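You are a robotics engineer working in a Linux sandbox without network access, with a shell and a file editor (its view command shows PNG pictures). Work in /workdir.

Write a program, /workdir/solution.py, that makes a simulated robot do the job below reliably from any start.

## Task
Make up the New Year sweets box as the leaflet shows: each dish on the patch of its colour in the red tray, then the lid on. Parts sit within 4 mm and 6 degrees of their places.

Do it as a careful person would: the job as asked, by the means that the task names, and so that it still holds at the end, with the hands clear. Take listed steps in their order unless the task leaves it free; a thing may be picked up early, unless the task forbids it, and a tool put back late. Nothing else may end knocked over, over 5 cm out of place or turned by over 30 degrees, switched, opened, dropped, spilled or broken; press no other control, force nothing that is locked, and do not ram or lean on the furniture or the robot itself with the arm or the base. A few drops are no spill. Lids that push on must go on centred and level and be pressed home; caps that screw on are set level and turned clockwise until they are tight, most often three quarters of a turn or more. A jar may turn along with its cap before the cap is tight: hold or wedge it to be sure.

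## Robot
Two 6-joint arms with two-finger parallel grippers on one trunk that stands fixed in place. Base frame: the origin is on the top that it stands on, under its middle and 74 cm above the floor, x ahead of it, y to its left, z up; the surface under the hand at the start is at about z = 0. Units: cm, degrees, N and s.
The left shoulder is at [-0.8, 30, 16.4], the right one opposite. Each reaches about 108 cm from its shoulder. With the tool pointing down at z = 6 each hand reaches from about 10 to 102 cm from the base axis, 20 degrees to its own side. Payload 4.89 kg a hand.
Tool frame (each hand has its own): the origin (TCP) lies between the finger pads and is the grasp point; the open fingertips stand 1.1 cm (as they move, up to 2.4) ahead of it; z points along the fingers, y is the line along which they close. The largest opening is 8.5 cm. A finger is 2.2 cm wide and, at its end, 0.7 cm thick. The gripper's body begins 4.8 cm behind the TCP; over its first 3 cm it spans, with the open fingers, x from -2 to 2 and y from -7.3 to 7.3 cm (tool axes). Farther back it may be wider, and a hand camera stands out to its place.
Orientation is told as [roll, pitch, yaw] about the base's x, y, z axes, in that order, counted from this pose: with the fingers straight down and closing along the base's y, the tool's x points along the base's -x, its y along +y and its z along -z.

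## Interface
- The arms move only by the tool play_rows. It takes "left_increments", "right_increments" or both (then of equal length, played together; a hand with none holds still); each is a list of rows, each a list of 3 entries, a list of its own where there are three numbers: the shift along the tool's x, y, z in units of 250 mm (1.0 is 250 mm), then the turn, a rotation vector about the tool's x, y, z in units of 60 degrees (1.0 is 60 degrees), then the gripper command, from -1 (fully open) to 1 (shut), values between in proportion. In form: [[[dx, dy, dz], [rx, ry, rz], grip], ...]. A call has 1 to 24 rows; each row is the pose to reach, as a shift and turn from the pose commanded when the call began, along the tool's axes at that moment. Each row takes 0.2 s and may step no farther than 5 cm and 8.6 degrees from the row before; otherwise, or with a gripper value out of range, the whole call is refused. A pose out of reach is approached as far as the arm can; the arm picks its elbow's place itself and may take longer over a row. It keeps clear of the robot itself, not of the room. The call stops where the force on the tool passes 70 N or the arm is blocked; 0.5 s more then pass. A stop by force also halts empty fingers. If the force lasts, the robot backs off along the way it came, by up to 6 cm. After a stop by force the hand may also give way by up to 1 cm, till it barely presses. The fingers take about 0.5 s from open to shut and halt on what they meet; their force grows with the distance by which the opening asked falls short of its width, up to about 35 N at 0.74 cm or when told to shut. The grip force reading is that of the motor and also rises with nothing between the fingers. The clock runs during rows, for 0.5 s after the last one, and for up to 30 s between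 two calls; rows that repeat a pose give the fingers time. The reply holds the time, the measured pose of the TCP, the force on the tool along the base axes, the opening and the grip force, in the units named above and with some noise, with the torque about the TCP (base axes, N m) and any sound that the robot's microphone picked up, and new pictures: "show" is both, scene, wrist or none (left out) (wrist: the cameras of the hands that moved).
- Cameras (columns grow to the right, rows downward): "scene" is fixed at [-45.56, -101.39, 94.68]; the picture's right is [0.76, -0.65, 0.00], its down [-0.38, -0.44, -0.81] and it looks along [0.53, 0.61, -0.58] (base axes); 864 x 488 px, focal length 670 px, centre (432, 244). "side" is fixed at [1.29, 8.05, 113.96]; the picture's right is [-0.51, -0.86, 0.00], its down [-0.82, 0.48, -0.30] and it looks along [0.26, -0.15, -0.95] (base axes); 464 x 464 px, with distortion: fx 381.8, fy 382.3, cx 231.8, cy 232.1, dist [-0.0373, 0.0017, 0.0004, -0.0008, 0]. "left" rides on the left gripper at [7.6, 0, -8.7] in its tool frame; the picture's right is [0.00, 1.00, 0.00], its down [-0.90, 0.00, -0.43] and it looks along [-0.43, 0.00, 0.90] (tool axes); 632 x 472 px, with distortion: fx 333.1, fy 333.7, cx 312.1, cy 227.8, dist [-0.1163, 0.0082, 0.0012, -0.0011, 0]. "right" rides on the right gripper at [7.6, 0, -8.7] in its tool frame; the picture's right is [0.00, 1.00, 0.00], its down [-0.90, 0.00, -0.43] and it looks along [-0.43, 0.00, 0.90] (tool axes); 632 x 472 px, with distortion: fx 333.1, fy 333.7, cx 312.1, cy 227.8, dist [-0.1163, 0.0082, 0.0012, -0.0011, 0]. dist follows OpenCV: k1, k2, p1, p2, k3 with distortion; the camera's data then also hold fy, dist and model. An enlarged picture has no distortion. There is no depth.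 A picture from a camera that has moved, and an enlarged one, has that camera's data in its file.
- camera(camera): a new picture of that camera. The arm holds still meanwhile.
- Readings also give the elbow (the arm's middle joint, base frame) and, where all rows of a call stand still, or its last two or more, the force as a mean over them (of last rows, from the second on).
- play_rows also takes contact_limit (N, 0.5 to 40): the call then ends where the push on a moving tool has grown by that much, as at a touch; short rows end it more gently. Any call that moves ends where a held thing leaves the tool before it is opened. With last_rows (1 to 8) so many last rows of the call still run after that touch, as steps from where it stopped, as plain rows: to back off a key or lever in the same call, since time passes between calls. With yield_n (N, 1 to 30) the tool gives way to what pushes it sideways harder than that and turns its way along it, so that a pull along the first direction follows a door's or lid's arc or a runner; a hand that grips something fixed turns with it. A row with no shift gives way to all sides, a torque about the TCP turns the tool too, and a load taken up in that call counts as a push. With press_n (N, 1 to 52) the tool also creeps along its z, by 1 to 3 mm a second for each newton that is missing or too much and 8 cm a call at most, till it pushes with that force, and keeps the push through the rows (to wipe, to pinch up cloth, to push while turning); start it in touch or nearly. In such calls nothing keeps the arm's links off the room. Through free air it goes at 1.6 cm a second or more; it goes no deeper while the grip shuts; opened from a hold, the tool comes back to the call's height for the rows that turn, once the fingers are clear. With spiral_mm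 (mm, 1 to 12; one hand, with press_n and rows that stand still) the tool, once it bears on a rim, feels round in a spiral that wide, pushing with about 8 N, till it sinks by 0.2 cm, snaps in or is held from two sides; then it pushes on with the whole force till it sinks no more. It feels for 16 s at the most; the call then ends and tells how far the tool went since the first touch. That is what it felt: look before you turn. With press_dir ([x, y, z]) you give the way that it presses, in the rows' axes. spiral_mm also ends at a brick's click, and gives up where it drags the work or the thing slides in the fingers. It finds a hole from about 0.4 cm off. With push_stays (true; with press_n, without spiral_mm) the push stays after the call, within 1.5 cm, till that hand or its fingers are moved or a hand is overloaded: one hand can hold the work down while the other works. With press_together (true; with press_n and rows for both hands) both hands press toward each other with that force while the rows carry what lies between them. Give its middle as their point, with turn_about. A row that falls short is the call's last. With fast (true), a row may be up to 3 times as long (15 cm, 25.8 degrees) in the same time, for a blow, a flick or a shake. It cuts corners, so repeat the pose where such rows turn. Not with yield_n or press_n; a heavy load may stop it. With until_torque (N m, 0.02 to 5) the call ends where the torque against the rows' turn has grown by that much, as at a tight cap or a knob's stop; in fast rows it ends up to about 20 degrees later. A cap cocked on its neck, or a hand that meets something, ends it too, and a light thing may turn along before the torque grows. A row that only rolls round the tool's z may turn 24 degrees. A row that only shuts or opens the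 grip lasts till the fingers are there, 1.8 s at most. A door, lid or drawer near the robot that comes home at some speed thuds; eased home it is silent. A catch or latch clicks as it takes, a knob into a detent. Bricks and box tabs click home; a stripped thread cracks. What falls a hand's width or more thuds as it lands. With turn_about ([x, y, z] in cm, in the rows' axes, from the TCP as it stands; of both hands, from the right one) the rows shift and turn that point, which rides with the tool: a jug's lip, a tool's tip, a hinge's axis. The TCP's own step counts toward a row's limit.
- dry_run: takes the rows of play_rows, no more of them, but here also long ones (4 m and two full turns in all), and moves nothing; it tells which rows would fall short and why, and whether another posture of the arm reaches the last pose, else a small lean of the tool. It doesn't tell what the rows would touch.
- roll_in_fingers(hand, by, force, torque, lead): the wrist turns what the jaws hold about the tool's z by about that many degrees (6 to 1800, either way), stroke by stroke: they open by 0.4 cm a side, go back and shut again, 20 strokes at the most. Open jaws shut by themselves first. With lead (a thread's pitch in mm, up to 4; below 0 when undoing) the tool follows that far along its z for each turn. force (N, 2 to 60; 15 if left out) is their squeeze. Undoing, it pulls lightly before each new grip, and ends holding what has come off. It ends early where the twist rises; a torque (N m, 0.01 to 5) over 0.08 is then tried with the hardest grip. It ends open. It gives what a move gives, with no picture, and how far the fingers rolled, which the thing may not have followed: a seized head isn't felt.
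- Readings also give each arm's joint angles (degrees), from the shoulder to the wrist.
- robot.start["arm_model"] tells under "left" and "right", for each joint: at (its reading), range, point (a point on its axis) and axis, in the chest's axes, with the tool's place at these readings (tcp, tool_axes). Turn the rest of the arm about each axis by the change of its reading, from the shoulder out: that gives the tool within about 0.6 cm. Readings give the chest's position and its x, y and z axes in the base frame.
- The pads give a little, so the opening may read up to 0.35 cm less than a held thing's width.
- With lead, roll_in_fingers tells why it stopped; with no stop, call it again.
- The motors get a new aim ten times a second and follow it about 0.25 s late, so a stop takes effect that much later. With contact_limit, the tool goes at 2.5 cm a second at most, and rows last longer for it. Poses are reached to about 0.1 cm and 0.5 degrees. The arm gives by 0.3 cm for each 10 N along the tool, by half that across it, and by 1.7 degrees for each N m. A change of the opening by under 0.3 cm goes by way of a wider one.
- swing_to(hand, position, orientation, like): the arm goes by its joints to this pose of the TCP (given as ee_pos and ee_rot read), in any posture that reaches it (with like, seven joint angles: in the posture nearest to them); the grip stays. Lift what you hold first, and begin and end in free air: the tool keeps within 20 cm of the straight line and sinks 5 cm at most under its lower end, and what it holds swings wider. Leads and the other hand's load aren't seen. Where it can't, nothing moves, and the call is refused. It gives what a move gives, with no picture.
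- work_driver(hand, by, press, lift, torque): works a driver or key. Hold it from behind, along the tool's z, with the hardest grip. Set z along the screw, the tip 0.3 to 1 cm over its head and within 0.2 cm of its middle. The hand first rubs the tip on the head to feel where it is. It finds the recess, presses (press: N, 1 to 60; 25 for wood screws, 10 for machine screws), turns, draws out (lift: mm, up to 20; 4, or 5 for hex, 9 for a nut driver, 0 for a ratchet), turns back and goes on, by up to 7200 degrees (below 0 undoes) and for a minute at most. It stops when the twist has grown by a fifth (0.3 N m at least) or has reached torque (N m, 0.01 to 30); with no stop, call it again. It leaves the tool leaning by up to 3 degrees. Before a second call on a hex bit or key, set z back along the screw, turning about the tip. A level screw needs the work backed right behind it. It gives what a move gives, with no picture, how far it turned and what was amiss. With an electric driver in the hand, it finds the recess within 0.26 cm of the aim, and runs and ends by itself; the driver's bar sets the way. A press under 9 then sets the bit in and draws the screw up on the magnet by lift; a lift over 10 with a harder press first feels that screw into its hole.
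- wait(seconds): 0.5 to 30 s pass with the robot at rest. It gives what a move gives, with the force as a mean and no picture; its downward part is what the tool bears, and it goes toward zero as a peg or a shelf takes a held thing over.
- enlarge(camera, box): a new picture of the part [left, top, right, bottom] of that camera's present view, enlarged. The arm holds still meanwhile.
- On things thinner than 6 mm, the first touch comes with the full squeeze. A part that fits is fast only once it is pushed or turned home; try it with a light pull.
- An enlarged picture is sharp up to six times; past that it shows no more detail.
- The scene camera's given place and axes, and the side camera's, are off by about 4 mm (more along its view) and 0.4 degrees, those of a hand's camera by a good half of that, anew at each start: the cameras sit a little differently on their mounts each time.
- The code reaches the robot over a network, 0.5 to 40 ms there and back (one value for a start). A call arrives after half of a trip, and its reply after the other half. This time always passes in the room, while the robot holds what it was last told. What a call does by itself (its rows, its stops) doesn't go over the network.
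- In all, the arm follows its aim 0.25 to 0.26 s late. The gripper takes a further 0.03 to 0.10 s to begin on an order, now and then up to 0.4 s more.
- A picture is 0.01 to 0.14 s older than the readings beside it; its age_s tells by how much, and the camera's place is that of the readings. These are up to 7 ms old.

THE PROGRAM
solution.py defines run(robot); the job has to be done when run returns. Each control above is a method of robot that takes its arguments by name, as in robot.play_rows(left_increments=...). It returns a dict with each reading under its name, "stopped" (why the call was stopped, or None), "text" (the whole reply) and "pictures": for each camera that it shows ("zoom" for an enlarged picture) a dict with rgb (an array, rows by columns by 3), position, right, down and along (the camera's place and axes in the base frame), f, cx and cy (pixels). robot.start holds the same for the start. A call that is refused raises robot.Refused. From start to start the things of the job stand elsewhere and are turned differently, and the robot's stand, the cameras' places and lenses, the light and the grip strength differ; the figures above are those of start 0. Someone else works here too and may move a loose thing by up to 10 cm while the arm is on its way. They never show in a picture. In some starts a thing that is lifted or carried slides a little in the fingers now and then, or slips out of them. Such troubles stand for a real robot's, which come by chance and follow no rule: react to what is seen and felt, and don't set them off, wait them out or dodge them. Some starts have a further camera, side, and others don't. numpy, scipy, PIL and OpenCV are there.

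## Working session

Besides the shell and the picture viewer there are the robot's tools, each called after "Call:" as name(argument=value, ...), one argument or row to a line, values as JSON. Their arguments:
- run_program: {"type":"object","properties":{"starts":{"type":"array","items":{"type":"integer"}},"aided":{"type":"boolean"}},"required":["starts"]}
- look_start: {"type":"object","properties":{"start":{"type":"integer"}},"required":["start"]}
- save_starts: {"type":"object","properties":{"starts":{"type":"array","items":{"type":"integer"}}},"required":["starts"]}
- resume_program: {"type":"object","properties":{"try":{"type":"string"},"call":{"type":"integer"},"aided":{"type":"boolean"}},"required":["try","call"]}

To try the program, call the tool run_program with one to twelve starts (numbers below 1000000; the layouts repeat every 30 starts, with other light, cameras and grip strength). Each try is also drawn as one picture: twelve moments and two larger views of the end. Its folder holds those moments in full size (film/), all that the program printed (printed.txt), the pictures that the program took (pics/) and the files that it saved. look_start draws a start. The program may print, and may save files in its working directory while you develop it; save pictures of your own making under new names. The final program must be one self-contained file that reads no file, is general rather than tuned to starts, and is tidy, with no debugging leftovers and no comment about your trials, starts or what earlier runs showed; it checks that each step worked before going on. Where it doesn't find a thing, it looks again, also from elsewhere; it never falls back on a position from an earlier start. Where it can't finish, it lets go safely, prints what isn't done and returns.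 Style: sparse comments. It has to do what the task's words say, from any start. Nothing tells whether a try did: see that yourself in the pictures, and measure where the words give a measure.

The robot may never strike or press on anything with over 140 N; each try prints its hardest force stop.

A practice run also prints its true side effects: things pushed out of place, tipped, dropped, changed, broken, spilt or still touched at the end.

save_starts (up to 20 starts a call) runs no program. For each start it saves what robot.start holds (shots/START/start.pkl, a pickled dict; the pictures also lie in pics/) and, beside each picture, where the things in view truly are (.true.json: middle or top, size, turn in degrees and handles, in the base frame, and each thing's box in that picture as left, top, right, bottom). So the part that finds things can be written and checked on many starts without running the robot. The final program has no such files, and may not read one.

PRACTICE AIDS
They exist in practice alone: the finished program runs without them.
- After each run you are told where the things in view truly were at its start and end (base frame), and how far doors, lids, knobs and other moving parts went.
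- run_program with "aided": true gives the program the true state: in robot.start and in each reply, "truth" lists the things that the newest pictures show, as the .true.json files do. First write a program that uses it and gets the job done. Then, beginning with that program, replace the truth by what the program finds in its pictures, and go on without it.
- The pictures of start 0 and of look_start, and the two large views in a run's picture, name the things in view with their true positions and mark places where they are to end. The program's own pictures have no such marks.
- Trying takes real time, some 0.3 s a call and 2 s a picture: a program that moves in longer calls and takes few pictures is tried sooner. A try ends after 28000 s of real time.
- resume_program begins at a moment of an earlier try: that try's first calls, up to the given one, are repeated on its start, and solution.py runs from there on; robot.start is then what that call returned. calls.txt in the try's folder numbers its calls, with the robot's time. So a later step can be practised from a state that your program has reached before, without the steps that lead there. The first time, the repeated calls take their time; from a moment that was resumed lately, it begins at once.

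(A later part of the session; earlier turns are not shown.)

```bash
cd /workdir && sed -n 1,330p src/4_job.py
```

```text
# ---------------------------------------------------------------- the job

HOVER, ROOM, CARRY, LOW, GATE = 7.5, 0.35, 5.7, 3.4, 7.5
MOST_LEAN, TRIES = 55, 14
# Places to look from, for the left hand: x, y, z, pitch, yaw.
STATIONS = ([(38, 31, 34, 0, 0), (34, 12, 34, 0, 0), (26, 12, 32, 30, 0), (36, 33, 32, 35, 0)],
            [(44, 40, 34, 0, 20), (50, 26, 36, 0, 0), (20, 12, 32, 30, 40), (32, 24, 32, 30, -40)])
# Looks at the tray: distance, yaw.
SIGHTS = ([(36, 0), (22, -70), (22, 0), (22, 70)], [(30, 40), (24, 110), (30, -40), (24, -110)],
          [(40, 20), (26, -20), (26, 90), (26, -90)])


def width_of(name):
    return 5.6 if name in PETALS else 2 * (CENTRE_R if name == "centre" else KNOB_R)


def approach_gap(name):
    return width_of(name) + (2.4 if name == "lid" else 1.6)


def grips_of(name):
    """Tool poses, in a part's frame, that take hold of it."""
    if name in PETALS:
        return np.array([shift(0.05, 0, 3.87) @ turn("z", yaw) @ DOWN for yaw in (90, -90)])
    height = 4.7 if name == "centre" else 7.6
    return np.array([shift(z=height) @ turn("z", yaw) @ DOWN for yaw in range(90, 450, 15)])


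def holds_of(name):
    """Tool poses, in a dish's frame, that get some hold on it from any side, and its width there."""
    jaws = [(turn("z", yaw), width_of(name)) for yaw in range(90, 450, 180 if name in PETALS else 15)]
    jaws += [(turn("x", roll), DISH_H) for roll in (90, -90)]
    for (across, width), side, depth in itertools.product(jaws, range(0, 360, 15), np.arange(0.3, -3.5, -0.5)):
        tips = shift(z=DISH_H / 2) @ across @ turn("y", side) @ shift(z=depth)
        pads = apply(tips, [(0, width / 2 - 0.4, -0.7), (0, 0.4 - width / 2, -0.7)])
        if to_thing(name, np.eye(4), pads).max() < 0 and tips[2, 0] > -0.35:
            yield tips @ shift(z=-tip_reach(width)), width


def top_of(name, pose):
    """Where to touch a part from above."""
    if name == "lid" or tilt_of(pose) < 15:
        return apply(pose, [0.3 * (name in PETALS), 0, KNOB_Z if name == "lid" else DISH_H])
    rims = part_balls(name, pose)[:, :3]
    return rims[rims[:, 2] > rims[:, 2].max() - 0.7].mean(0) + [0, 0, 0.6]


def attitudes(leans, headings=range(0, 360, 30)):
    """Tool orientations and how far each is from the plain upright one."""
    poses, costs = [], []
    for lean in leans:
        for towards in np.radians(headings if lean else [0]):
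            tipped = twist([0, 0, 0, -lean * np.sin(towards), lean * np.cos(towards), 0])
            for yaw in range(-150, 180, 30):
                poses.append(tipped @ turn("z", yaw) @ DOWN)
                costs.append(lean + abs(yaw) / 5)
    return np.array(poses), np.array(costs)


def lowest_tip(attitude):
    """The point of the shut fingers that touches down first, in the tool frame."""
    corners = np.array([(x, y, tip_reach(0)) for x in (-1.0, 1.0) for y in (-0.6, 0.6)])
    heights = apply(attitude, corners)[:, 2]
    return corners[heights < heights.min() + 0.1].mean(0)


class Job:
    def __init__(self, robot):
        readings = dict(robot.start)
        self.arms = [Arm(robot, readings, name) for name in ("left", "right")]
        self.arms[0].other, self.arms[1].other = self.arms[1], self.arms[0]
        self.things = {"corner": shift(*np.max([arm.extent() for arm in self.arms], axis=0))}
        self.seen_from = {}
        self.done = set()

    def without(self, name):
        return {key: pose for key, pose in self.things.items() if key != name}

    def seat(self, name, like):
        """Where a part belongs; a round one keeps the turn that it has."""
        seat = self.things["tray"] @ cell_of(name)
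        return seat if name in PETALS else shift(*seat[:3, 3]) @ turn("z", yaw_of(like))

    def seated(self, name):
        pose = self.things[name]
        distance, angle = apart(pose, self.seat(name, pose))
        return distance < (1.0 if name == "lid" else 0.36) and angle < 4.5 and not askew(name, pose, self.things)

    def plain(self, name):
        """Whether a part stands level in its own place or clear of all else, so that one view tells its pose."""
        pose = self.things[name]
        foot = foot_of(name, pose) + [0, 0, 0.5]
        clear = all(to_thing(key, at, foot).min() > -0.3 for key, at in self.without(name).items() if key in RADII)
        return (clear or apart(pose, self.seat(name, pose))[0] < 1.0) and not askew(name, pose, self.things)

    # ------------------------------------------------------------ getting about

    def park(self, arm):
        if apart(arm.pose, arm.rest)[0] > 2 and not arm.travel(arm.rest, self.things):
            raise Failed(f"the {arm.name} arm finds no way back")

    def go(self, arm, goal, level=12.0, then=()):
        """Takes the hand and its load to the goal, if there is a way."""
        self.park(arm.other)
        return arm.travel(goal, self.without(arm.holds), level, then)

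    def arms_for(self, name):
        """Both arms, the handier one for a thing first."""
        y = self.things[name][1, 3] if name in self.things else 0
        return sorted(self.arms, key=lambda arm: -arm.side * y - 8 * (apart(arm.pose, arm.rest)[0] > 2))

    # ------------------------------------------------------------ looking

    def follow_tray(self, view):
        """Keeps up with the tray, which slides when it is pushed; tells whether the view shows it."""
        pose, merit = None, 0
        if "tray" in self.things:
            pose, merit = refine("tray", [view], self.things["tray"], [0.3, 0.3, 0, 0, 0, 0.7], self.things)
        if merit < 1:
            pose = find("tray", view, self.things)
        if pose is not None:
            self.things = with_tray_at(pose, self.things)
        return pose is not None

    def note(self, view, target=None, names=ORDER):
        """Brings the things that a view shows up to date; tells whether it shows the target."""
        found = self.follow_tray(view) and target == "tray"
        for name in names:
            pose = find(name, view, self.things, closely=name == target)
            if pose is None:
                continue
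            known, distance = self.things.get(name), np.linalg.norm(pose[:3, 3] - view.eye)
            if known is not None and name in ROUND:
                pose = turned_like(pose, known)
            closer = name not in self.done and distance < self.seen_from.get(name, np.inf) + 3
            if name == target or known is None or closer or apart(known, pose)[0] > 1.5:
                self.things[name], self.seen_from[name] = pose, distance
            found = found or name == target
        return found

    def tour(self, arms):
        """Views from a round of places high over the table."""
        for stations, arm in itertools.product(STATIONS, arms):
            for x, y, z, pitch, yaw in stations:
                goal = shift(x, y * arm.side, z) @ turn("yz", (pitch, yaw * arm.side)) @ DOWN
                if self.go(arm, goal, level=32.0):
                    yield arm.look()

    def survey(self):
        """Finds the tray, the parts, the leaflet and the table's far corner; returns the views."""
        views = []
        for view in self.tour(self.arms):
            views.append(view)
            self.note(view)
            self.things["corner"] = shift(*np.maximum(self.things["corner"][:2, 3], table_corner(view)))
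            if len(views) >= 7:
                leaflet, score = find_leaflet(views)
                if score > 0.8:
                    self.things["leaflet"] = leaflet
                if self.things.keys() >= {"tray", "leaflet", *ORDER}:
                    break
        for name in ("tray", "leaflet"):
            if name not in self.things:
                raise Failed(f"the {name} was not found")
        return views

    def calibrate(self, views):
        """Finds how the hands' cameras sit, and just where the tray is, from several sides."""
        for sights in SIGHTS:
            for arm in self.arms_for("tray"):
                for distance, yaw in sights:
                    aim = CAMERA_AT + distance * CAMERA_RAY
                    goal = shift(*self.things["tray"][:3, 3]) @ turn("z", yaw * arm.side) @ DOWN @ shift(*-aim)
                    if self.go(arm, goal):
                        views.append(arm.look())
                        self.note(views[-1])
            fits = [(view, find("tray", view, self.things)) for view in views]
            views = [view for view, pose in fits if pose is not None and apart(pose, self.things["tray"])[0] < 1.5]
            if all(sum(view.hand == arm.name for view in views) >= 4 for arm in self.arms):
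                mounts, tray, merit = fit_mounts(views, self.things["tray"])
                if merit > 0.35:
                    self.things["tray"] = tray
                    for arm in self.arms:
                        arm.mount = mounts[arm.name]
                    return
        raise Failed("the tray could not be measured")

    def viewpoints(self, arm, name, distance, poses, costs):
        """Tool poses with a clear sight of the thing, the plainest first, each from another side."""
        ray = CAMERA_AT + np.outer(np.linspace(0.2, 1, 9) * distance, CAMERA_RAY)
        poses = shift(*self.things[name][:3, 3] + [0, 0, 2.0]) @ poses @ shift(*-ray[-1])
        sight = np.c_[ray, np.linspace(1, 4.5, 9)][:-3]
        room = arm.clearance(poses, self.without(name), load=sight)
        chosen = []
        for i in np.argsort(costs):
            if room[i] > 0.8 and all(apart(poses[i], pose)[1] > 55 for pose in chosen):
                chosen.append(poses[i])
        return chosen

    def views_of(self, name):
        """Views of a thing from above, by either hand."""
        for arm in self.arms_for(name):
            near, far = (self.viewpoints(arm, name, distance + 6 * (name == "tray"), *attitudes((0, 15, 30, 45)))
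                         for distance in (24, 36))
            for goal in near[:1] + far[:1] + near[1:3]:
                if self.go(arm, goal):
                    yield arm.look()

    def views_round(self, name):
        """Slanted views of a thing from all round."""
        for heading in range(-150, 180, 60):
            for arm in self.arms_for(name):
                if any(self.go(arm, goal) for goal in self.viewpoints(arm, name, 26, *attitudes([45], [heading]))[:2]):
                    yield arm.look()
                    break

    def study(self, name):
        """Has a close look at a part, from all round unless it stands plainly; tells whether it was seen."""
        views = []
        for view in itertools.islice(self.views_of(name), 4):
            views.append(view)
            if self.note(view, name):
                if self.seen_from[name] > 32:
                    any(self.note(view, name) for view in itertools.islice(self.views_of(name), 1))
                if self.plain(name):
                    return True
                break
        views += self.views_round(name)
        pose = find_askew(name, views, self.things[name][:3, 3], self.without(name)) if views else None
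        if pose is not None:
            self.things[name] = pose
        return pose is not None

    def inspect(self, name):
        """Finds how a part lies, searching the table if it has gone."""
        if name in self.things and self.study(name):
            return
        if not (any(self.note(view, name) for view in self.tour(self.arms_for(name))) and self.study(name)):
            self.things.pop(name, None)
            raise Failed(f"the {name} part was not found")

    def confirm(self, arm, name, within):
        """Looks again at a part that stands plainly; returns its pose if it is still about where it was."""
        if not self.plain(name):
            return self.things[name]
        before = self.things[name]
        if not self.note(arm.look(), name):
            self.inspect(name)
            raise Failed(f"the {name} part was not where it had been seen")
        distance, angle = apart(before, self.things[name])
        if distance > within or angle > 8 * within:
            raise Failed(f"the {name} part lies otherwise than it had been seen")
        return self.things[name]

    def review(self):
        """Looks the tray and its dishes over, unless the lid is in the way; one out of place counts as not done."""
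        if "lid" in self.things and apart(self.things["lid"], self.things["tray"])[0] < LID_R + PETAL_OUT:
            return
        for view in itertools.chain(self.views_of("tray"), self.tour(self.arms)):
            if self.note(view, "tray"):
                break
        else:
            raise Failed("the tray was not found")
        for name in sorted(self.done):
            if not self.note(view, name, [name]) or not self.seated(name):
                self.done.remove(name)
                self.inspect(name)
                if self.seated(name):
                    self.done.add(name)

    # ------------------------------------------------------------ planning

    def grip_room(self, arm, name, pose):
        """For each grip on a part lying so: the room where it is taken and where it is set down."""
        others = self.without(name)
        taken, seat = pose @ grips_of(name), self.seat(name, pose) @ grips_of(name)
        room = [arm.clearance(taken @ shift(z=-z), others, approach_gap(name)) for z in (0, 3, HOVER)]
        loose = {key: at for key, at in others.items() if key not in self.done and key != "tray"}
        room += [arm.clearance(shift(z=z) @ seat, loose, width_of(name) + 0.8) for z in (0, HOVER)]
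        return np.min(room, axis=0)

    def grip_plans(self, name):
        """The hands and grips that have room, the best first."""
        plans, pose = [], self.things[name]
        for rank, arm in enumerate(self.arms_for(name)):
            for grip, room in zip(grips_of(name), self.grip_room(arm, name, pose)):
                turned = sum(abs(yaw_of(T @ grip @ DOWN)) for T in (pose, self.seat(name, pose)))
                if room > ROOM * self.plain(name):
                    plans.append((turned / 180 + rank - min(room, 2.0), arm, grip))
        return [plan[1:] for plan in sorted(plans, key=lambda plan: plan[0])]

    def hold_plans(self, name):
        """The hands, holds and openings for lifting a dish out, those first that leave it most upright."""
        pose, plans = self.things[name], []
        for (rank, arm), (hold, width) in itertools.product(enumerate(self.arms_for(name)), holds_of(name)):
            lean = 180 - tilt_of(pose @ hold)
            if lean < MOST_LEAN:
                room = arm.clearance([pose @ hold @ shift(z=-z) for z in (0, 3, HOVER)], self.without(name), width + 1.6)
                left = max(0, 180 - tilt_of(hold) - MOST_LEAN)
                shallow = np.linalg.norm(hold[:3, 3] - [0, 0, DISH_H / 2])
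                if room.min() > -0.1:
                    plans.append((lean / 40 + left / 20 + shallow / 2 + rank - min(room.min(), 1), arm, hold, width + 1.6))
        return [plan[1:] for plan in sorted(plans, key=lambda plan: plan[0])]

    def slide_goals(self, name):
        """Shifts after which the part lies level or can be gripped, the best first."""
        pose, others = self.things[name], self.without(name)
        if tilt_of(pose) > 3:
            downhill = pose[:3, 2] * [1, 1, 0] / np.hypot(*pose[:2, 2])
            sunk = np.linalg.norm(apply(pose, [0, 0, DISH_H / 2])[:2] - self.things["tray"][:2, 3]) < 1.2
            if name == "centre" and sunk and tilt_of(pose) > 15:
                return [-3.0 * downhill]
            return [downhill * (0.8 if apart(pose, self.seat(name, pose))[0] < 1.8 else 3.5)]
        edge = part_balls(name, pose)[:, :3]

        def free(step):
            points = edge + step
            room = [to_thing(key, at, points) for key, at in others.items()] + [to_mast(points)]
            room += [np.linalg.norm((points - arm.shoulder)[:, :2], axis=1) - 7.8 for arm in self.arms]
            return np.min(room) - 0.3

        goals, need = [], min(1.0, free(0) - 0.1)
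        for heading in np.radians(range(0, 360, 15)):
            direction = np.array([np.cos(heading), np.sin(heading), 0])
            for length in range(2, 26, 2):
                x, y, _ = pose[:3, 3] + length * direction
                room = free(length * direction)
                if room < need or x < min(8, pose[0, 3]) or x > 56 or abs(y) > max(46, abs(pose[1, 3])):
```

```bash
cd /workdir && sed -n 330,600p src/4_job.py; cat src/dev.py src/drops.py src/modes.py
```

```text
                if room < need or x < min(8, pose[0, 3]) or x > 56 or abs(y) > max(46, abs(pose[1, 3])):
                    break
                arm = self.arms[int(y < 0)]
                room = min(room, self.grip_room(arm, name, shift(*length * direction) @ pose).max())
                if room > ROOM + 0.5 and length > 3:
                    goals.append((length / 4 - min(room, 2.5), length * direction))
                    if room > 2.5:
                        break
        return [step for _, step in sorted(goals, key=lambda goal: goal[0])]

    def slide_plans(self, name):
        """Ways to draw a part along by its top: the hand, its pose at the touch, the shift."""
        others = self.without(name)
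        top = top_of(name, self.things[name])
        poses, costs = attitudes((0, 15, 25, 35, 45, 55))
        poses = np.array([shift(*top) @ T @ shift(*-lowest_tip(T)) for T in poses])
        steps = self.slide_goals(name)[:8]
        for arm in self.arms_for(name):
            ends = [arm.clearance(T, others, 0.0) for T in (poses, poses @ shift(z=-HOVER))]
            for step in steps:
                along = [arm.clearance(shift(*step * t) @ poses, others, 0.0) for t in (0.3, 0.6, 1)]
                room = np.min(ends + along, axis=0)
                for i in np.argsort(costs / 20 - np.minimum(room, 1.5) * 2)[:2]:
                    if room[i] > 0:
                        yield arm, poses[i], step

    # ------------------------------------------------------------ handling

    def slide(self, name):
        """Draws a part that cannot be gripped to where it can, or off what it leans on."""
        for arm, touch, step in itertools.islice(self.slide_plans(name), 12):
            arm.grip(0.0)
            if self.go(arm, touch @ shift(z=-HOVER), then=[touch, shift(*step) @ touch]):
                break
        else:
            self.inspect(name)
            raise Failed(f"no way to get at the {name} part")
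        before = top_of(name, self.things[name])
        touch = shift(*top_of(name, self.confirm(arm, name, 1.2)) - before) @ touch
        slack = 0.6 + tilt_of(self.things[name]) / 40
        arm.move(shift(z=slack + 0.4) @ touch)
        try:
            if not arm.feel(shift(z=-slack - 0.1) @ touch, 2.5) or abs(arm.pose[2, 3] - touch[2, 3]) > slack:
                raise Failed(f"the top of the {name} part was not felt")
            arm.press(4.0, step)
            self.things[name] = shift(*step) @ self.things[name]
        finally:
            arm.glide(shift(z=1.0) @ arm.pose)
            arm.glide(arm.pose @ shift(z=-HOVER))
        if not self.note(arm.look(), name):
            self.inspect(name)

    def pick(self, name):
        """Lifts the part; returns the arm that holds it, or None if no grip is to be had."""
        for arm, grip in self.grip_plans(name)[:6]:
            arm.grip(approach_gap(name))
            taken = self.things[name] @ grip
            if self.go(arm, taken @ shift(z=-HOVER), then=[taken]):
                break
        else:
            return None
        above = shift(z=grip[2, 3] - (KNOB_Z if name == "lid" else DISH_H) - tip_reach(arm.gap) - 0.6)
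        arm.move(self.confirm(arm, name, 1.5) @ grip @ above)
        try:
            taken = self.confirm(arm, name, 0.6) @ grip
            if arm.clearance([taken], self.without(name))[0] < 0:
                raise Failed(f"no room for the fingers at the {name} part")
            arm.settle(taken @ above, 0.15)
            if arm.feel(taken, 3.0) or apart(arm.pose, taken)[0] > 0.4:
                raise Failed(f"the fingers did not get round the {name} part")
            arm.grip(0.0)
            if abs(arm.gap - width_of(name)) > 0.45:
                raise Failed(f"the fingers did not close on the {name} part")
        except Failed:
            self.let_go(arm)
            raise
        arm.holds, arm.held_at = name, np.linalg.inv(grip if name in PETALS else grips_of(name)[0])
        return arm

    def lift_out(self, name):
        """Takes a tipped dish by whatever hold there is and sets it on the table; tells whether there was one."""
        pose = self.things[name]
        for arm, hold, opening in self.hold_plans(name)[:24:2]:
            arm.grip(opening)
            if self.go(arm, pose @ hold @ shift(z=-HOVER), then=[pose @ hold]):
                break
        else:
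            return False
        arm.settle(pose @ hold @ shift(z=-HOVER), 0.15)
        arm.feel(pose @ hold, 3.0)
        if apart(arm.pose, pose @ hold)[0] > 0.8:
            self.let_go(arm)
            raise Failed(f"the fingers did not get round the {name} part")
        arm.holds, arm.held_at = name, np.linalg.inv(arm.pose) @ pose
        arm.grip(0.0)
        arm.move(shift(z=1.2) @ arm.pose)
        self.recover(arm)
        return True

    def measure_hold(self, arm):
        """Checks that the part is still held and measures how; tells whether the tray has kept its place."""
        name, tray = arm.holds, self.things["tray"]
        if abs(arm.gap - width_of(name)) > 0.6:
            raise Failed(f"the {name} part has slipped in the fingers")
        view = arm.look()
        pose = fit_held(name, view, arm.load, self.things)
        if pose is not None:
            arm.held_at = np.linalg.inv(arm.pose) @ pose
        self.things[name] = arm.load
        self.follow_tray(view)
        distance, angle = apart(tray, self.things["tray"])
        return distance < 0.8 and angle < 5

    def let_go(self, arm):
        arm.holds = None
        if arm.gap > 1.5:
            arm.grip(min(FULL_GAP, arm.gap + 0.8))
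        arm.glide(arm.pose @ shift(z=-HOVER))

    def over_seat(self, arm, z, out=0.0):
        """The tool's pose with its load at a height over its place, or some way outside of it."""
        return arm.tool_for(at_height(self.seat(arm.holds, arm.load), z) @ shift(out))

    def carry(self, arm, name):
        """Brings the part over its place; a petal comes in low, from outside, where that side is free."""
        ways = [[(CARRY, 0)]]
        if name in PETALS and np.linalg.norm((arm.pose - self.over_seat(arm, 0))[:2, 3]) > GATE / 2:
            ways.insert(0, [(CARRY, GATE), (LOW, GATE), (LOW, 0)])
        for way in ways:
            first, *rest = (self.over_seat(arm, *stop) for stop in way)
            if rest and arm.clearance(arm.sample([first, rest[0], self.over_seat(arm, LOW, 3)], 3),
                                      self.without(name), load=part_balls(name, arm.held_at)).min() < 0.5:
                continue
            if self.go(arm, first, level=first[2, 3], then=rest + [self.over_seat(arm, FLOOR_Z)]):
                return all(self.measure_hold(arm) and not arm.feel(self.over_seat(arm, *stop), 4.0)
                           for stop in way[1:])
        raise Failed(f"no way to the tray with the {name} part")

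    def insert(self, arm, name, grope):
        """Lowers the part into its snug place and presses it home; tells whether it went down."""
        def height():
            return arm.load[2, 3]

        def bottom():
            """The fingers that hold the centre dish have to stay above the petals."""
            tips = arm.pose[2, 3] - height() - tip_reach(arm.gap)
            return FLOOR_Z + max(0.0, DISH_H + 0.08 - tips) * (name == "centre")

        if not self.measure_hold(arm):
            return False
        if height() > FLOOR_Z + DISH_H:
            arm.settle(self.over_seat(arm, height()), 0.1)
            if arm.feel(self.over_seat(arm, WALL_Z + 0.9), 3.0) or not self.measure_hold(arm):
                return False
        arm.settle(self.over_seat(arm, WALL_Z + 0.5), 0.06)
        arm.feel(self.over_seat(arm, bottom()), 3.0)
        if name != "centre":
            arm.ease_down(6.0)
            if grope and height() > WALL_Z - 0.4:
                arm.spiral()
            if name == "lid" and height() < WALL_Z - 0.4:
                arm.ease_down(14.0)
        if height() > bottom() + 0.2:
            self.measure_hold(arm)
        return height() < bottom() + 0.25

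    def place(self, arm, name):
        arm.move(shift(z=1.2) @ arm.pose)
        for attempt in range(4):
            self.measure_hold(arm)
            if self.carry(arm, name) and self.insert(arm, name, grope=attempt > 0):
                break
            arm.move(shift(z=max(0, CARRY - arm.load[2, 3])) @ arm.pose)
        else:
            raise Failed(f"the {name} part does not go down into its place")
        self.things[name] = at_height(arm.load, FLOOR_Z)
        self.let_go(arm)
        if not self.note(arm.look(), name):
            self.inspect(name)

    def put_down(self, arm):
        """Sets down what the hand still holds on the nearest free spot, upright or so that it tips upright."""
        name, back = arm.holds, -arm.pose[:3, 2]
        level = towards(apply(towards(back, arm.load[:3, 2], MOST_LEAN), back), [0, 0, 1])[:3, :3] @ arm.load[:3, :3]
        level = twist([0, 0, 0, *Rotation.from_matrix(level).as_rotvec(degrees=True)])
        level = shift(*arm.load[:2, 3], 0.4 - part_balls(name, level)[:, 2].min()) @ level
        steps = sorted(itertools.product(range(-24, 25, 3), range(-24, 25, 3), (0, 45, -45, 90, -90, 180)),
                       key=lambda step: np.hypot(*step[:2]) + abs(step[2]) / 6)
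        spots = [shift(x, y) @ level @ twist([0, 0, 0, *yaw * level[2, :3]]) for x, y, yaw in steps]
        spots = [arm.tool_for(T) for T in spots if 16 < T[0, 3] < 50 and abs(T[1, 3]) < 40]
        room = arm.clearance(spots, self.without(name), load=part_balls(name, arm.held_at))
        free = [spot for spot, space in zip(spots, room) if space > 1.0]
        any(self.go(arm, shift(z=1.5) @ spot, level=spot[2, 3] + CARRY) for spot in free[:60:5])
        arm.feel(shift(z=-0.8 - part_balls(name, arm.load)[:, 2].min()) @ arm.pose, 3.0)

    def recover(self, arm):
        """Leaves the hand empty and the part at rest, and finds where that is."""
        name = arm.holds
        try:
            if arm.gap > 1.5:
                self.put_down(arm)
        except Failed as trouble:
            print(trouble)
            if arm.gap > 1.5:
                arm.feel(shift(z=-0.5 - arm.load[2, 3]) @ arm.pose, 3.0)
        finally:
            pose, others = arm.load, self.without(name)
            foot = apply(pose, outline(name, 0.0, 1.0, 0.5)[0])
            falls = [z for z in np.arange(0, pose[2, 3], 0.2)
                     if min(to_thing(key, at, foot - [0, 0, z]).min() for key, at in others.items()) < 0]
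            self.things[name] = shift(z=-min(falls, default=pose[2, 3])) @ pose
            self.let_go(arm)
        self.inspect(name)
        if self.plain(name):
            self.review()

    def advance(self, name):
        """Does the next thing that the part needs."""
        if name not in self.things or not self.plain(name):
            self.inspect(name)
        if name != "centre" or not self.seated(name):
            arm = self.pick(name) if tilt_of(self.things[name]) < 45 else None
            if arm is None:
                if name == "lid" or self.plain(name) or not self.lift_out(name):
                    self.slide(name)
                return
            self.place(arm, name)
        if self.seated(name):
            self.done.add(name)
            if name == "centre":
                self.review()

    def work(self):
        for arm in self.arms:
            arm.move(at_height(arm.pose, max(35.0, arm.pose[2, 3])))
        self.calibrate(self.survey())
        tries = collections.Counter()
        while self.left() and tries[self.left()[0]] < TRIES:
            name = self.left()[0]
            tries[name] += 1 if name in self.things else 5
            try:
                for arm in self.arms:
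                    if arm.holds:
                        self.recover(arm)
                self.advance(name)
            except Failed as trouble:
                print(trouble)

    def left(self):
        return [name for name in ORDER if name not in self.done]

    def finish(self):
        for arm in self.arms:
            if arm.holds:
                self.recover(arm)
        for arm in self.arms:
            self.park(arm)


def run(robot):
    job = Job(robot)
    for step in (job.work, job.finish):
        try:
            step()
        except (Failed, robot.Refused) as trouble:
            print(trouble)
    print("Not done: " + ", ".join(job.left()) if job.left() else "The sweets box is made up.")

import pickle as _pk, time as _tm, traceback as _tb
_TF=open('trace.txt','w'); _print=print
def print(*a):
    _print(*a,file=_TF,flush=True)
    if str(a[0]).startswith(('Not done','The sweets','real')): _print(*a)
np.set_printoptions(precision=2,suppress=True,linewidth=200)
_TN={'purple':'purple petal dish','yellow':'yellow petal dish','pink':'pink petal dish','blue':'blue petal dish','green':'green petal dish','centre':'round centre dish','lid':'gift tray lid','tray':'round gift tray'}
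def _err(n,P,truth):
    t=[t for t in truth or [] if t['name']==_TN[n]]
    if not t or P is None: return ''
    t=t[0]; c=P@[-0.085*(n in PETALS),0,{'lid':3.6,'tray':1.1}.get(n,1.9),1]
    return ' ERR %s yaw %.1f tilt %.1f/%s'%(c[:3]-t['centre'],wrap(yaw_of(P)-t['yaw']-90*(n=='tray'))*(n not in ROUND),tilt_of(P),t['tilt'])
_LOG=[]; _TAG=['']; _JOB=[None]; _TR=[None]
def _look(self):
    r=self.robot.camera(camera=self.name); p=r['pictures'][self.name]
    v=View(self.name,p,self.pose,self.gap,self.mount); v.truth=_TR[0]=r.get('truth')
    st=[f.name for f in _tb.extract_stack()[:-1] if f.name[0]!='_']
    q={k:x for k,x in p.items() if k!='rgb'}
    _LOG.append(dict(pic=q,png=cv2.imencode('.png',p['rgb'][:,:,::-1])[1],arm=self.name,pose=self.pose,gap=self.gap,mount=self.mount.copy(),truth=v.truth,stack=st[-4:],holds=self.holds,held_at=self.held_at,part=_TAG[0],things=dict(_JOB[0].things),done=list(_JOB[0].done),t=self.readings['time_s']))
    print(f'  [{len(_LOG)-1}] t={self.readings["time_s"]:.0f} call {_N[0]} look',self.name,'/'.join(st[-3:]),np.round(self.pose[:3,3],1),'gap',self.gap)
    return v
Arm.look=_look
_note=Job.note
def _n(self,view,target=None,names=ORDER):
    ok=_note(self,view,target,names)
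    if target and target!='tray':
        P=self.things.get(target) if ok else None
        if P is None: print('    target',target,'NOT SEEN')
        else: print('      saw',target,P[:3,3],'yaw %.1f tilt %.1f'%(yaw_of(P),tilt_of(P)),'ASKEW'*int(askew(target,P,self.things)),'m 0','off seat %.2f %.1f'%apart(P,self.seat(target,P)),_err(target,P,view.truth))
    return ok
Job.note=_n
_fa=find_askew; _bo=best_of; _BO=[]
def best_of(f):
    r=_bo(f); _BO.append(r[1]); del _BO[:-2]; return r
def find_askew(n,V,near,th):
    t0=_tm.process_time(); P=_fa(n,V,near,th); tr=[t for v in V for t in v.truth or []]
    print('    STUDY',n,len(V),'views to',len(_LOG)-1,np.array(_BO),*(['NONE',_err(n,np.eye(4),tr)] if P is None else [P[:3,3],'tilt %.0f'%tilt_of(P),_err(n,P,tr)]),'%.0fs'%(_tm.process_time()-t0))
    return P
_fh=fit_held; _G=[None]
def fit_held(n,v,g,th):
    P=_fh(n,v,g,th); _G[0]=g
    if P is None: print('    held',n,'NOT SEEN')
    return P
_mh=Job.measure_hold
def _m(self,arm):
    r=_mh(self,arm); n,P,g=arm.holds,arm.load,_G[0]
    S=self.seat(n,P); d=np.linalg.inv(S)@P; T=self.things['tray']
    print('      held',n,'change',(np.linalg.inv(g)@P)[:3,3],'%.1f'%apart(g,P)[1],'vs seat',d[:3,3],'yaw %.1f tilt %.1f'%(yaw_of(d),tilt_of(d)),'tray',T[:2,3],'%.1f'%yaw_of(T),_err(n,P,_TR[0]))
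    return r
Job.measure_hold=_m
_ft=Job.follow_tray
def _f(self,view):
    a=self.things.get('tray'); ok=_ft(self,view)
    if ok and a is not None and (apart(a,self.things['tray'])[0]>0.35 or apart(a,self.things['tray'])[1]>1.5) and self.arms[0].mount.any(): print('    TRAY moved by %.2f %.1f'%apart(a,self.things['tray']),_err('tray',self.things['tray'],view.truth))
    return ok
Job.follow_tray=_f
_play=Arm.play
def _p(self,poses,**o):
    s=None
    try: s=_play(self,poses,**o)
    finally:
        e=apart(self.pose,poses[-1]); tx=self.readings['text']
        snd=[l for l in tx.split('\n') if 'sound' in l.lower() or 'heard' in l.lower()]
        s0=self.readings['stopped']
        if s0 or e[0]>0.4 or snd or 'press_n' in o: print('    play' if not (s0 and 'contact_limit' in o) or snd else '      touch',self.name,'to',np.round(poses[-1][:3,3],2),'at',np.round(self.pose[:3,3],2),list(o),'F',self.readings[self.name+'_contact_force'],'M',self.readings[self.name+'_moment'],'gap',self.gap,(s0 or '')[:70],snd)
    return s
Arm.play=_p
_reach=Arm.reaches
def _r(self,stops):
    ok=_reach(self,stops)
    if not ok: print('    dry_run no',self.name,[np.round(s[:3,3],1).tolist() for s in stops])
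    return ok
Arm.reaches=_r
_go=Job.go
def _g(self,arm,goal,*a,**k):
    ok=_go(self,arm,goal,*a,**k)
    if not ok: print('    no way',arm.name,goal[:3,3],'yaw %.0f lean %.0f'%(yaw_of(goal@DOWN),tilt_of(goal)))
    return ok
Job.go=_g
def _wrap(n):
    f=getattr(Job,n)
    def _g(self,*a,**k):
        _JOB[0]=self
        if n=='advance': _TAG[0]=a[0]
        else: print(n,[getattr(x,'name',x) for x in a if not isinstance(x,(np.ndarray,list))],'t=%.0f'%self.arms[0].readings['time_s'])
        r=f(self,*a,**k)
        if n=='calibrate': print('   tray',self.things['tray'][:2,3],_err('tray',self.things['tray'],_TR[0]),'leaflet',self.things['leaflet'][:2,3],'corner',self.things['corner'][:2,3],[a.mount for a in self.arms])
        return r
    setattr(Job,n,_g)
for _k in ('insert','survey','inspect','calibrate','slide','pick','place','put_down','recover','advance','review','lift_out'): _wrap(_k)
_N=[0]
class _Count:
    def __init__(s,r): s._r=r; s.start=r.start; s.Refused=r.Refused
    def __getattr__(s,k):
        def f(**a):
            _N[0]+=1; return getattr(s._r,k)(**a)
        return f
_run=run
def run(robot):
    t0=_tm.time()
    try: _run(_Count(robot))
    finally:
        _pk.dump(_LOG,open('log.pkl','wb')); print('real %.0f s cpu %.0f s looks %d'%(_tm.time()-t0,_tm.process_time(),len(_LOG)))

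TRIES=12
_carry=Job.carry; _PLAN={}; _RNG=[None]
def _plan(robot):
    p=lambda s:np.r_[s['left_ee_pos'],s['right_ee_pos']]
    k=min(range(30),key=lambda k:np.abs(p(_pk.load(open(f'/workdir/shots/{k}/start.pkl','rb')))-p(robot.start)).sum())
    r=_RNG[0]=np.random.default_rng(k+_SEED); mode=_MODES.get(k,'pcl'); print('layout',k,mode)
    if 'p' in mode:
        for n in PETALS:
            c=r.integers(5)
            _PLAN[n]=[[(LOW,r.uniform(0.7,2),0)],[(LOW,r.uniform(3.5,5),0)],[(CARRY,*r.uniform(-2.5,2.5,2))],[(CARRY,r.uniform(3.5,6),r.uniform(-4,4))],[(CARRY,r.uniform(0,3),r.choice([-1,1])*r.uniform(3,6))]][c]
    if 'c' in mode: _PLAN['centre']=[(CARRY,r.uniform(*x),0) for x in ((4,7),(1.2,3),(0.4,1.2))]
    if 'l' in mode: _PLAN['lid']=[(CARRY,r.uniform(*x),0) for x in ((14,18),(9,14),(3,9),(0.8,3))]
def _c(self,arm,name):
    if _RNG[0] is None: _plan(arm.robot)
    if not _PLAN.get(name): return _carry(self,arm,name)
    z,a,b=_PLAN[name].pop(0); S=self.seat(name,arm.load)
    if name in PETALS: P=at_height(S,z)@shift(a,b)
    else:
        d=(arm.load-S)[:3,3]*[1,1,0]; d/=np.linalg.norm(d); P=shift(*d*a)@at_height(S,z)
    if not self.go(arm,arm.tool_for(at_height(P,CARRY)),level=arm.tool_for(at_height(P,CARRY))[2,3]): return _carry(self,arm,name)
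    arm.move(arm.tool_for(P)); print('INJECTED drop',name,'z',z,'off %.1f %.1f'%(a,b))
    arm.grip(width_of(name)+1.0); arm.move(shift(z=3.5)@arm.pose); arm.grip(0.0)
    raise Failed('drop')
Job.carry=_c
_SEED=0; _MODES={25:'p',26:'p',27:'c',28:'c',29:'l',23:'l'}
```

```bash
cd /workdir && cat fake.py cases2.py t42.py; ls /tmp/fit*.pkl; cat t41.py
```

```text
"""kinematic stand-in: checks the planning logic on the saved layouts"""
import sys,pickle,time
for f in ('1_common.py','3_motion.py','4_job.py'): exec(compile(open('src/'+f).read(),f,'exec'))
_s=open('src/stub_vision.py').read(); exec(_s[:_s.index('class View')])
_s=open('src/2_vision.py').read(); exec(_s[_s.index('def upright'):_s.index('def best_of')]); exec(_s[_s.index('def pivot_of'):_s.index('def search')])
from lay2 import L
np.set_printoptions(precision=1,suppress=True,linewidth=200)
class View:
    def __init__(s,hand,pic,tool,gap,mount): s.hand=hand; s.tool=tool; s.eye=apply(tool,CAMERA_AT)
def find(name,v,things,closely=False):
    T=W.T[name]; p=apply(np.linalg.inv(v.tool),T[:3,3]+[0,0,3.8])-CAMERA_AT
    z=p@[-.43,0,.9]; u,w=p[1]/z*333,p@[-.9,0,-.43]/z*333
    return T.copy() if z>0 and abs(u)<290 and -210<w<(170 if abs(u)<110 else 60) else None
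def fit_held(name,v,guess,things): return guess
def refine(name,v,pose,sig,things): return pose,2
def with_tray_at(pose,things): return things|{'tray':pose}
def fit_mounts(views,tray): return {k:np.zeros(6) for k in ('left','right')},tray,1
def find_leaflet(views): return W.T['leaflet'],2
def table_corner(v): return np.array([70,W.T['tray'][1,3]+59])
class World:
    class Refused(Exception): pass
    def __init__(s,k):
        s.start=pickle.load(open(f'shots/{k}/start.pkl','rb')); s.T={}; s.held={}; s.rd=dict(s.start); s.calls=0; s.t=0; s.exp=[0,0]; s.minroom=9
        for n in TRUE_NAME:
            T,_=true_pose(n,list(L[k].values())); s.T[n]=T if T is not None else shift(32,2 if k!=20 else -3) if k!=17 else shift(32,12)
    def camera(s,camera): return {'pictures':{camera:None}}
    def dry_run(s,**k): return {'text':''}
    def play_rows(s,**k):
        h='left' if 'left_increments' in k else 'right'; rows=k[h+'_increments']; s.calls+=1; s.t+=0.5+0.2*len(rows)
        P0=shift(*s.rd[h+'_ee_pos'])@turn('xyz',s.rd[h+'_ee_rot'])@DOWN; last=P0; stop=None
        assert len(rows)<=24
        for r in rows:
            P=P0@twist(np.r_[np.array(r[0])*25,np.array(r[1])*60]); d,a=apart(last,P)
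            assert d<=5 and a<=8.6,(d,a)
            if h in s.held:
                n,H=s.held[h]; s.T[n]=P@H
                if np.linalg.norm((s.T[n]-s.T['tray'])[:2,3])>1 or n in PETALS:
                    for m in ORDER+('tray',):
                        if m!=n and to_thing(m,s.T[m],apply(at_height(s.T[n],0),outline(n,1.0,1.0,0.6)[0])).min()<0: s.exp[m=='tray']+=np.linalg.norm((P-last)[:2,3])
                if 'contact_limit' in k or 'press_n' in k:
                    fl=0.6*(np.linalg.norm((s.T[n]-s.T['tray'])[:2,3])<9)
                    if s.T[n][2,3]<fl: P=shift(z=fl-s.T[n][2,3])@P; s.T[n]=P@H; stop='touch'
            elif s.rd[h+'_finger_gap']<0.1 and ('contact_limit' in k or 'press_n' in k):
                tip=apply(P,lowest_tip(P)); n=min(ORDER,key=lambda n:np.linalg.norm(s.T[n][:2,3]-tip[:2]))
                if tip[2]<3.8: P=shift(z=3.8-tip[2])@P; stop='touch'
                if 'press_n' in k: s.T[n]=shift(*(P-last)[:2,3]*0.75)@s.T[n]
            last=P
        gap=4.25*(1-rows[-1][2])
        if gap<0.1:
            for n in ORDER:
                if h not in s.held and s.rd[h+'_finger_gap']>1 and np.linalg.norm(apply(s.T[n],grips_of(n)[0][:3,3])-P[:3,3])<0.5: s.held[h]=n,np.linalg.inv(P)@s.T[n]
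            if h in s.held: gap=width_of(s.held[h][0])
        elif h in s.held:
            n=s.held.pop(h)[0]; s.T[n]=upright(n,s.T[n],s.T)
        s.rd[h+'_ee_pos']=P[:3,3]; s.rd[h+'_ee_rot']=Rotation.from_matrix((P@DOWN)[:3,:3]).as_euler('xyz',degrees=True); s.rd[h+'_finger_gap']=gap
        return dict(s.rd,stopped=stop)
EV=[]
def wrapm(c,n,f):
    o=getattr(c,n)
    def g(self,*a,**k):
        t=time.time(); r=o(self,*a,**k); f(self,a,k,r,time.time()-t); return r
    setattr(c,n,g)
wrapm(Job,'slide',lambda s,a,k,r,t:EV.append('S'))
wrapm(Job,'pick',lambda s,a,k,r,t:EV.append(' '+a[0][:2]+':'+r.name[0] if r else ' -'))
wrapm(Job,'go',lambda s,a,k,r,t:EV.append(('' if r else '!')+('g' if r and a[0].holds in PETALS and len(k.get('then',()))>1 else '')+(f'[{t:.0f}s]' if t>1.5 else '')))
wrapm(Job,'inspect',lambda s,a,k,r,t:EV.append('I'))
if __name__=='__main__':
  for k in (map(int,sys.argv[1:]) if sys.argv[1:] else range(30)):
    W=World(k); EV.clear(); t0=time.time(); print(k,end=' ')
    run(W); print('   ',''.join(EV),'| calls',W.calls,'t %.0f'%W.t,'over dishes %.0f tray %.0f'%tuple(W.exp),'cpu %.0f'%(time.time()-t0),flush=True)
from cases import *
C2=[('023_start13','yellow',range(29,34)),('023_start13','green',range(61,67)),('023_start14','purple',range(20,30)),('023_start15','purple',range(20,24)),('023_start15','yellow',range(33,43)),
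('023_start16','yellow',range(29,33)),('023_start18','purple',range(20,24)),('023_start18','pink',range(38,48)),('023_start6','purple',range(20,24)),('024_start19','purple',range(20,24)),('024_start19','yellow',range(31,35)),
('023_start16','green',range(54,70)),('023_start6','yellow',range(34,50)),
('024_start19','pink',range(49,56)),('024_start19','pink',range(126,135)),('024_start19','pink',range(245,256)),('024_start20','purple',range(25,31)),('024_start20','purple',range(35,41)),('024_start24','purple',range(21,27)),('024_start24','purple',range(28,37)),
('023_start13','centre',range(74,82)),('024_start21','centre',range(59,65)),('024_start22','centre',range(56,63)),('024_start22','centre',range(72,78)),('024_start22','centre',range(86,91)),
('024_start21','centre',range(123,130)),('024_start21','centre',range(144,151)),('024_start22','centre',range(95,102)),
('024_start23','lid',range(62,72)),('024_start23','lid',range(80,90)),('024_start23','lid',range(91,100)),('024_start23','lid',range(105,114))]
C2+=[('026_start25','purple',range(18,28)),('026_start26','yellow',range(32,39)),('026_start26','blue',range(76,85)),('026_start26','green',range(106,116)),('026_start26','green',range(116,122)),('026_start26','green',range(129,136)),('026_start26','green',range(137,144)),('026_start26','green',range(145,154)),('026_start26','green',range(164,171)),('026_start26','green',range(171,179)),
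('026_start27','centre',range(72,78)),('026_start27','centre',range(85,95)),('026_start27','centre',range(97,106)),('026_start27','centre',range(59,65)),('026_start28','centre',range(55,60)),('026_start28','centre',range(66,73)),('026_start28','centre',range(81,86)),
('026_start23','lid',range(95,101)),('026_start23','lid',range(108,114)),('026_start23','lid',range(128,135))]
def case(k,most=10):
    d,n,idx=C2[k]; t=truth(d,n,idx); V=[getv(d,i) for i in idx]; c=np.array(t['centre'])
    V=[v for v in V if sample(v.clear,v.project(c[None])[None])[0,0]>0.5 and np.linalg.norm(v.eye-c)<42]
    ch=V[:1]
    u=lambda v:(v.eye-c)/np.linalg.norm(v.eye-c)
    while len(ch)<min(most,len(V)):
        v=max(V,key=lambda v:min(np.linalg.norm(u(v)-u(w)) for w in ch))
        if min(np.linalg.norm(u(v)-u(w)) for w in ch)<0.05: break
        ch.append(v)
    th=dict(load(d)[idx[0]]['things']); th.pop(n,None)
    base=max(np.degrees(np.arccos(min(1,u(a)@u(b)))) for a in ch for b in ch)
    return n,ch,t,th,base
def err(n,P,t): return (P@[-0.085*(n in PETALS),0,{'lid':3.6}.get(n,1.9),1])[:3]-t['centre']
from cases2 import *
import sys
OUT={}
for k in eval(sys.argv[1]):
    n,V,t,th,base=case(k); t0=time.time(); P=find_askew(n,V,np.array(t['centre'])+[4.3,-3.2,0],th)
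    print(k,C2[k][0],n,len(V),'base %.0f'%base,*(('NONE',t['tilt']) if P is None else (err(n,P,t),'tilt %.0f/%s'%(tilt_of(P),t['tilt']))),'%.0fs'%(time.time()-t0),flush=True)
    pickle.dump((n,P,th,load(C2[k][0])[C2[k][2][0]]['done']),open(f'/tmp/fit{k}.pkl','wb'))
/tmp/fit12.pkl
/tmp/fit13.pkl
/tmp/fit14.pkl
/tmp/fit16.pkl
/tmp/fit18.pkl
/tmp/fit19.pkl
/tmp/fit2.pkl
/tmp/fit20.pkl
/tmp/fit25.pkl
/tmp/fit26.pkl
/tmp/fit27.pkl
/tmp/fit32.pkl
/tmp/fit34.pkl
/tmp/fit35.pkl
/tmp/fit37.pkl
/tmp/fit38.pkl
/tmp/fit39.pkl
/tmp/fit42.pkl
/tmp/fit43.pkl
/tmp/fit44.pkl
/tmp/fit48.pkl
/tmp/fit7.pkl
from cases2 import *
import sys,vz
def mk(name,topw,wall):
    grid = np.array(list(itertools.product(np.arange(-4.4, 5, 0.8), np.arange(-4.4, 5, 0.8), [0.0])))
    depth = -to_thing(name, shift(z=-DISH_H / 2), grid)
    faces = [(*outline(name, z, 0.8), [1, wall * (1 < z < 3)]) for z in (0.45, 1.4, 2.4, 3.35)]
    faces += [(grid[depth > 0], [0, 0, -1], [0.85, 0]), (grid[depth > 0.7], [0, 0, -1], [0, 0.6]),
              (grid[depth > 0.7] + [0, 0, DISH_H], [0, 0, 1], topw),
              (outline(name, DISH_H, 0.8, RIM_W / 2)[0], [0, 0, 1], [0.7, 0])]
    faces = [(points, normals + 0 * points, np.tile(weights, (len(points), 1))) for points, normals, weights in faces]
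    return [np.vstack(column) for column in zip(*faces)]
C={k:case(k) for k in (20,26,42,43,44)}
for topw,wall in (([0,-0.8],0.6),([0.7,-1],0.6),([0.7,-1.5],1.2),([0,-1.5],1.5)):
  S=mk('centre',topw,wall); vz.skin=lambda n:S
  for k,(n,V,t,th,base) in C.items():
    g=list(itertools.product(range(30,181,10),range(0,360,10)))
    poses=np.array([shift(*th['tray'][:2,3],3.9)@turn('yz',a)@shift(z=-1.9) for a in g])
    sc=np.mean([cover_scores(n,v,poses,0.15) for v in V],0); b=sc.argmax()
    far=poses[:,:3,2]@poses[b,:3,2]<0.7
    print(topw,wall,k,'best',g[b],'%.2f'%sc[b],'alt',g[np.where(far,sc,-9).argmax()],'%.2f'%sc[far].max(),'true tilt',t['tilt'])
```

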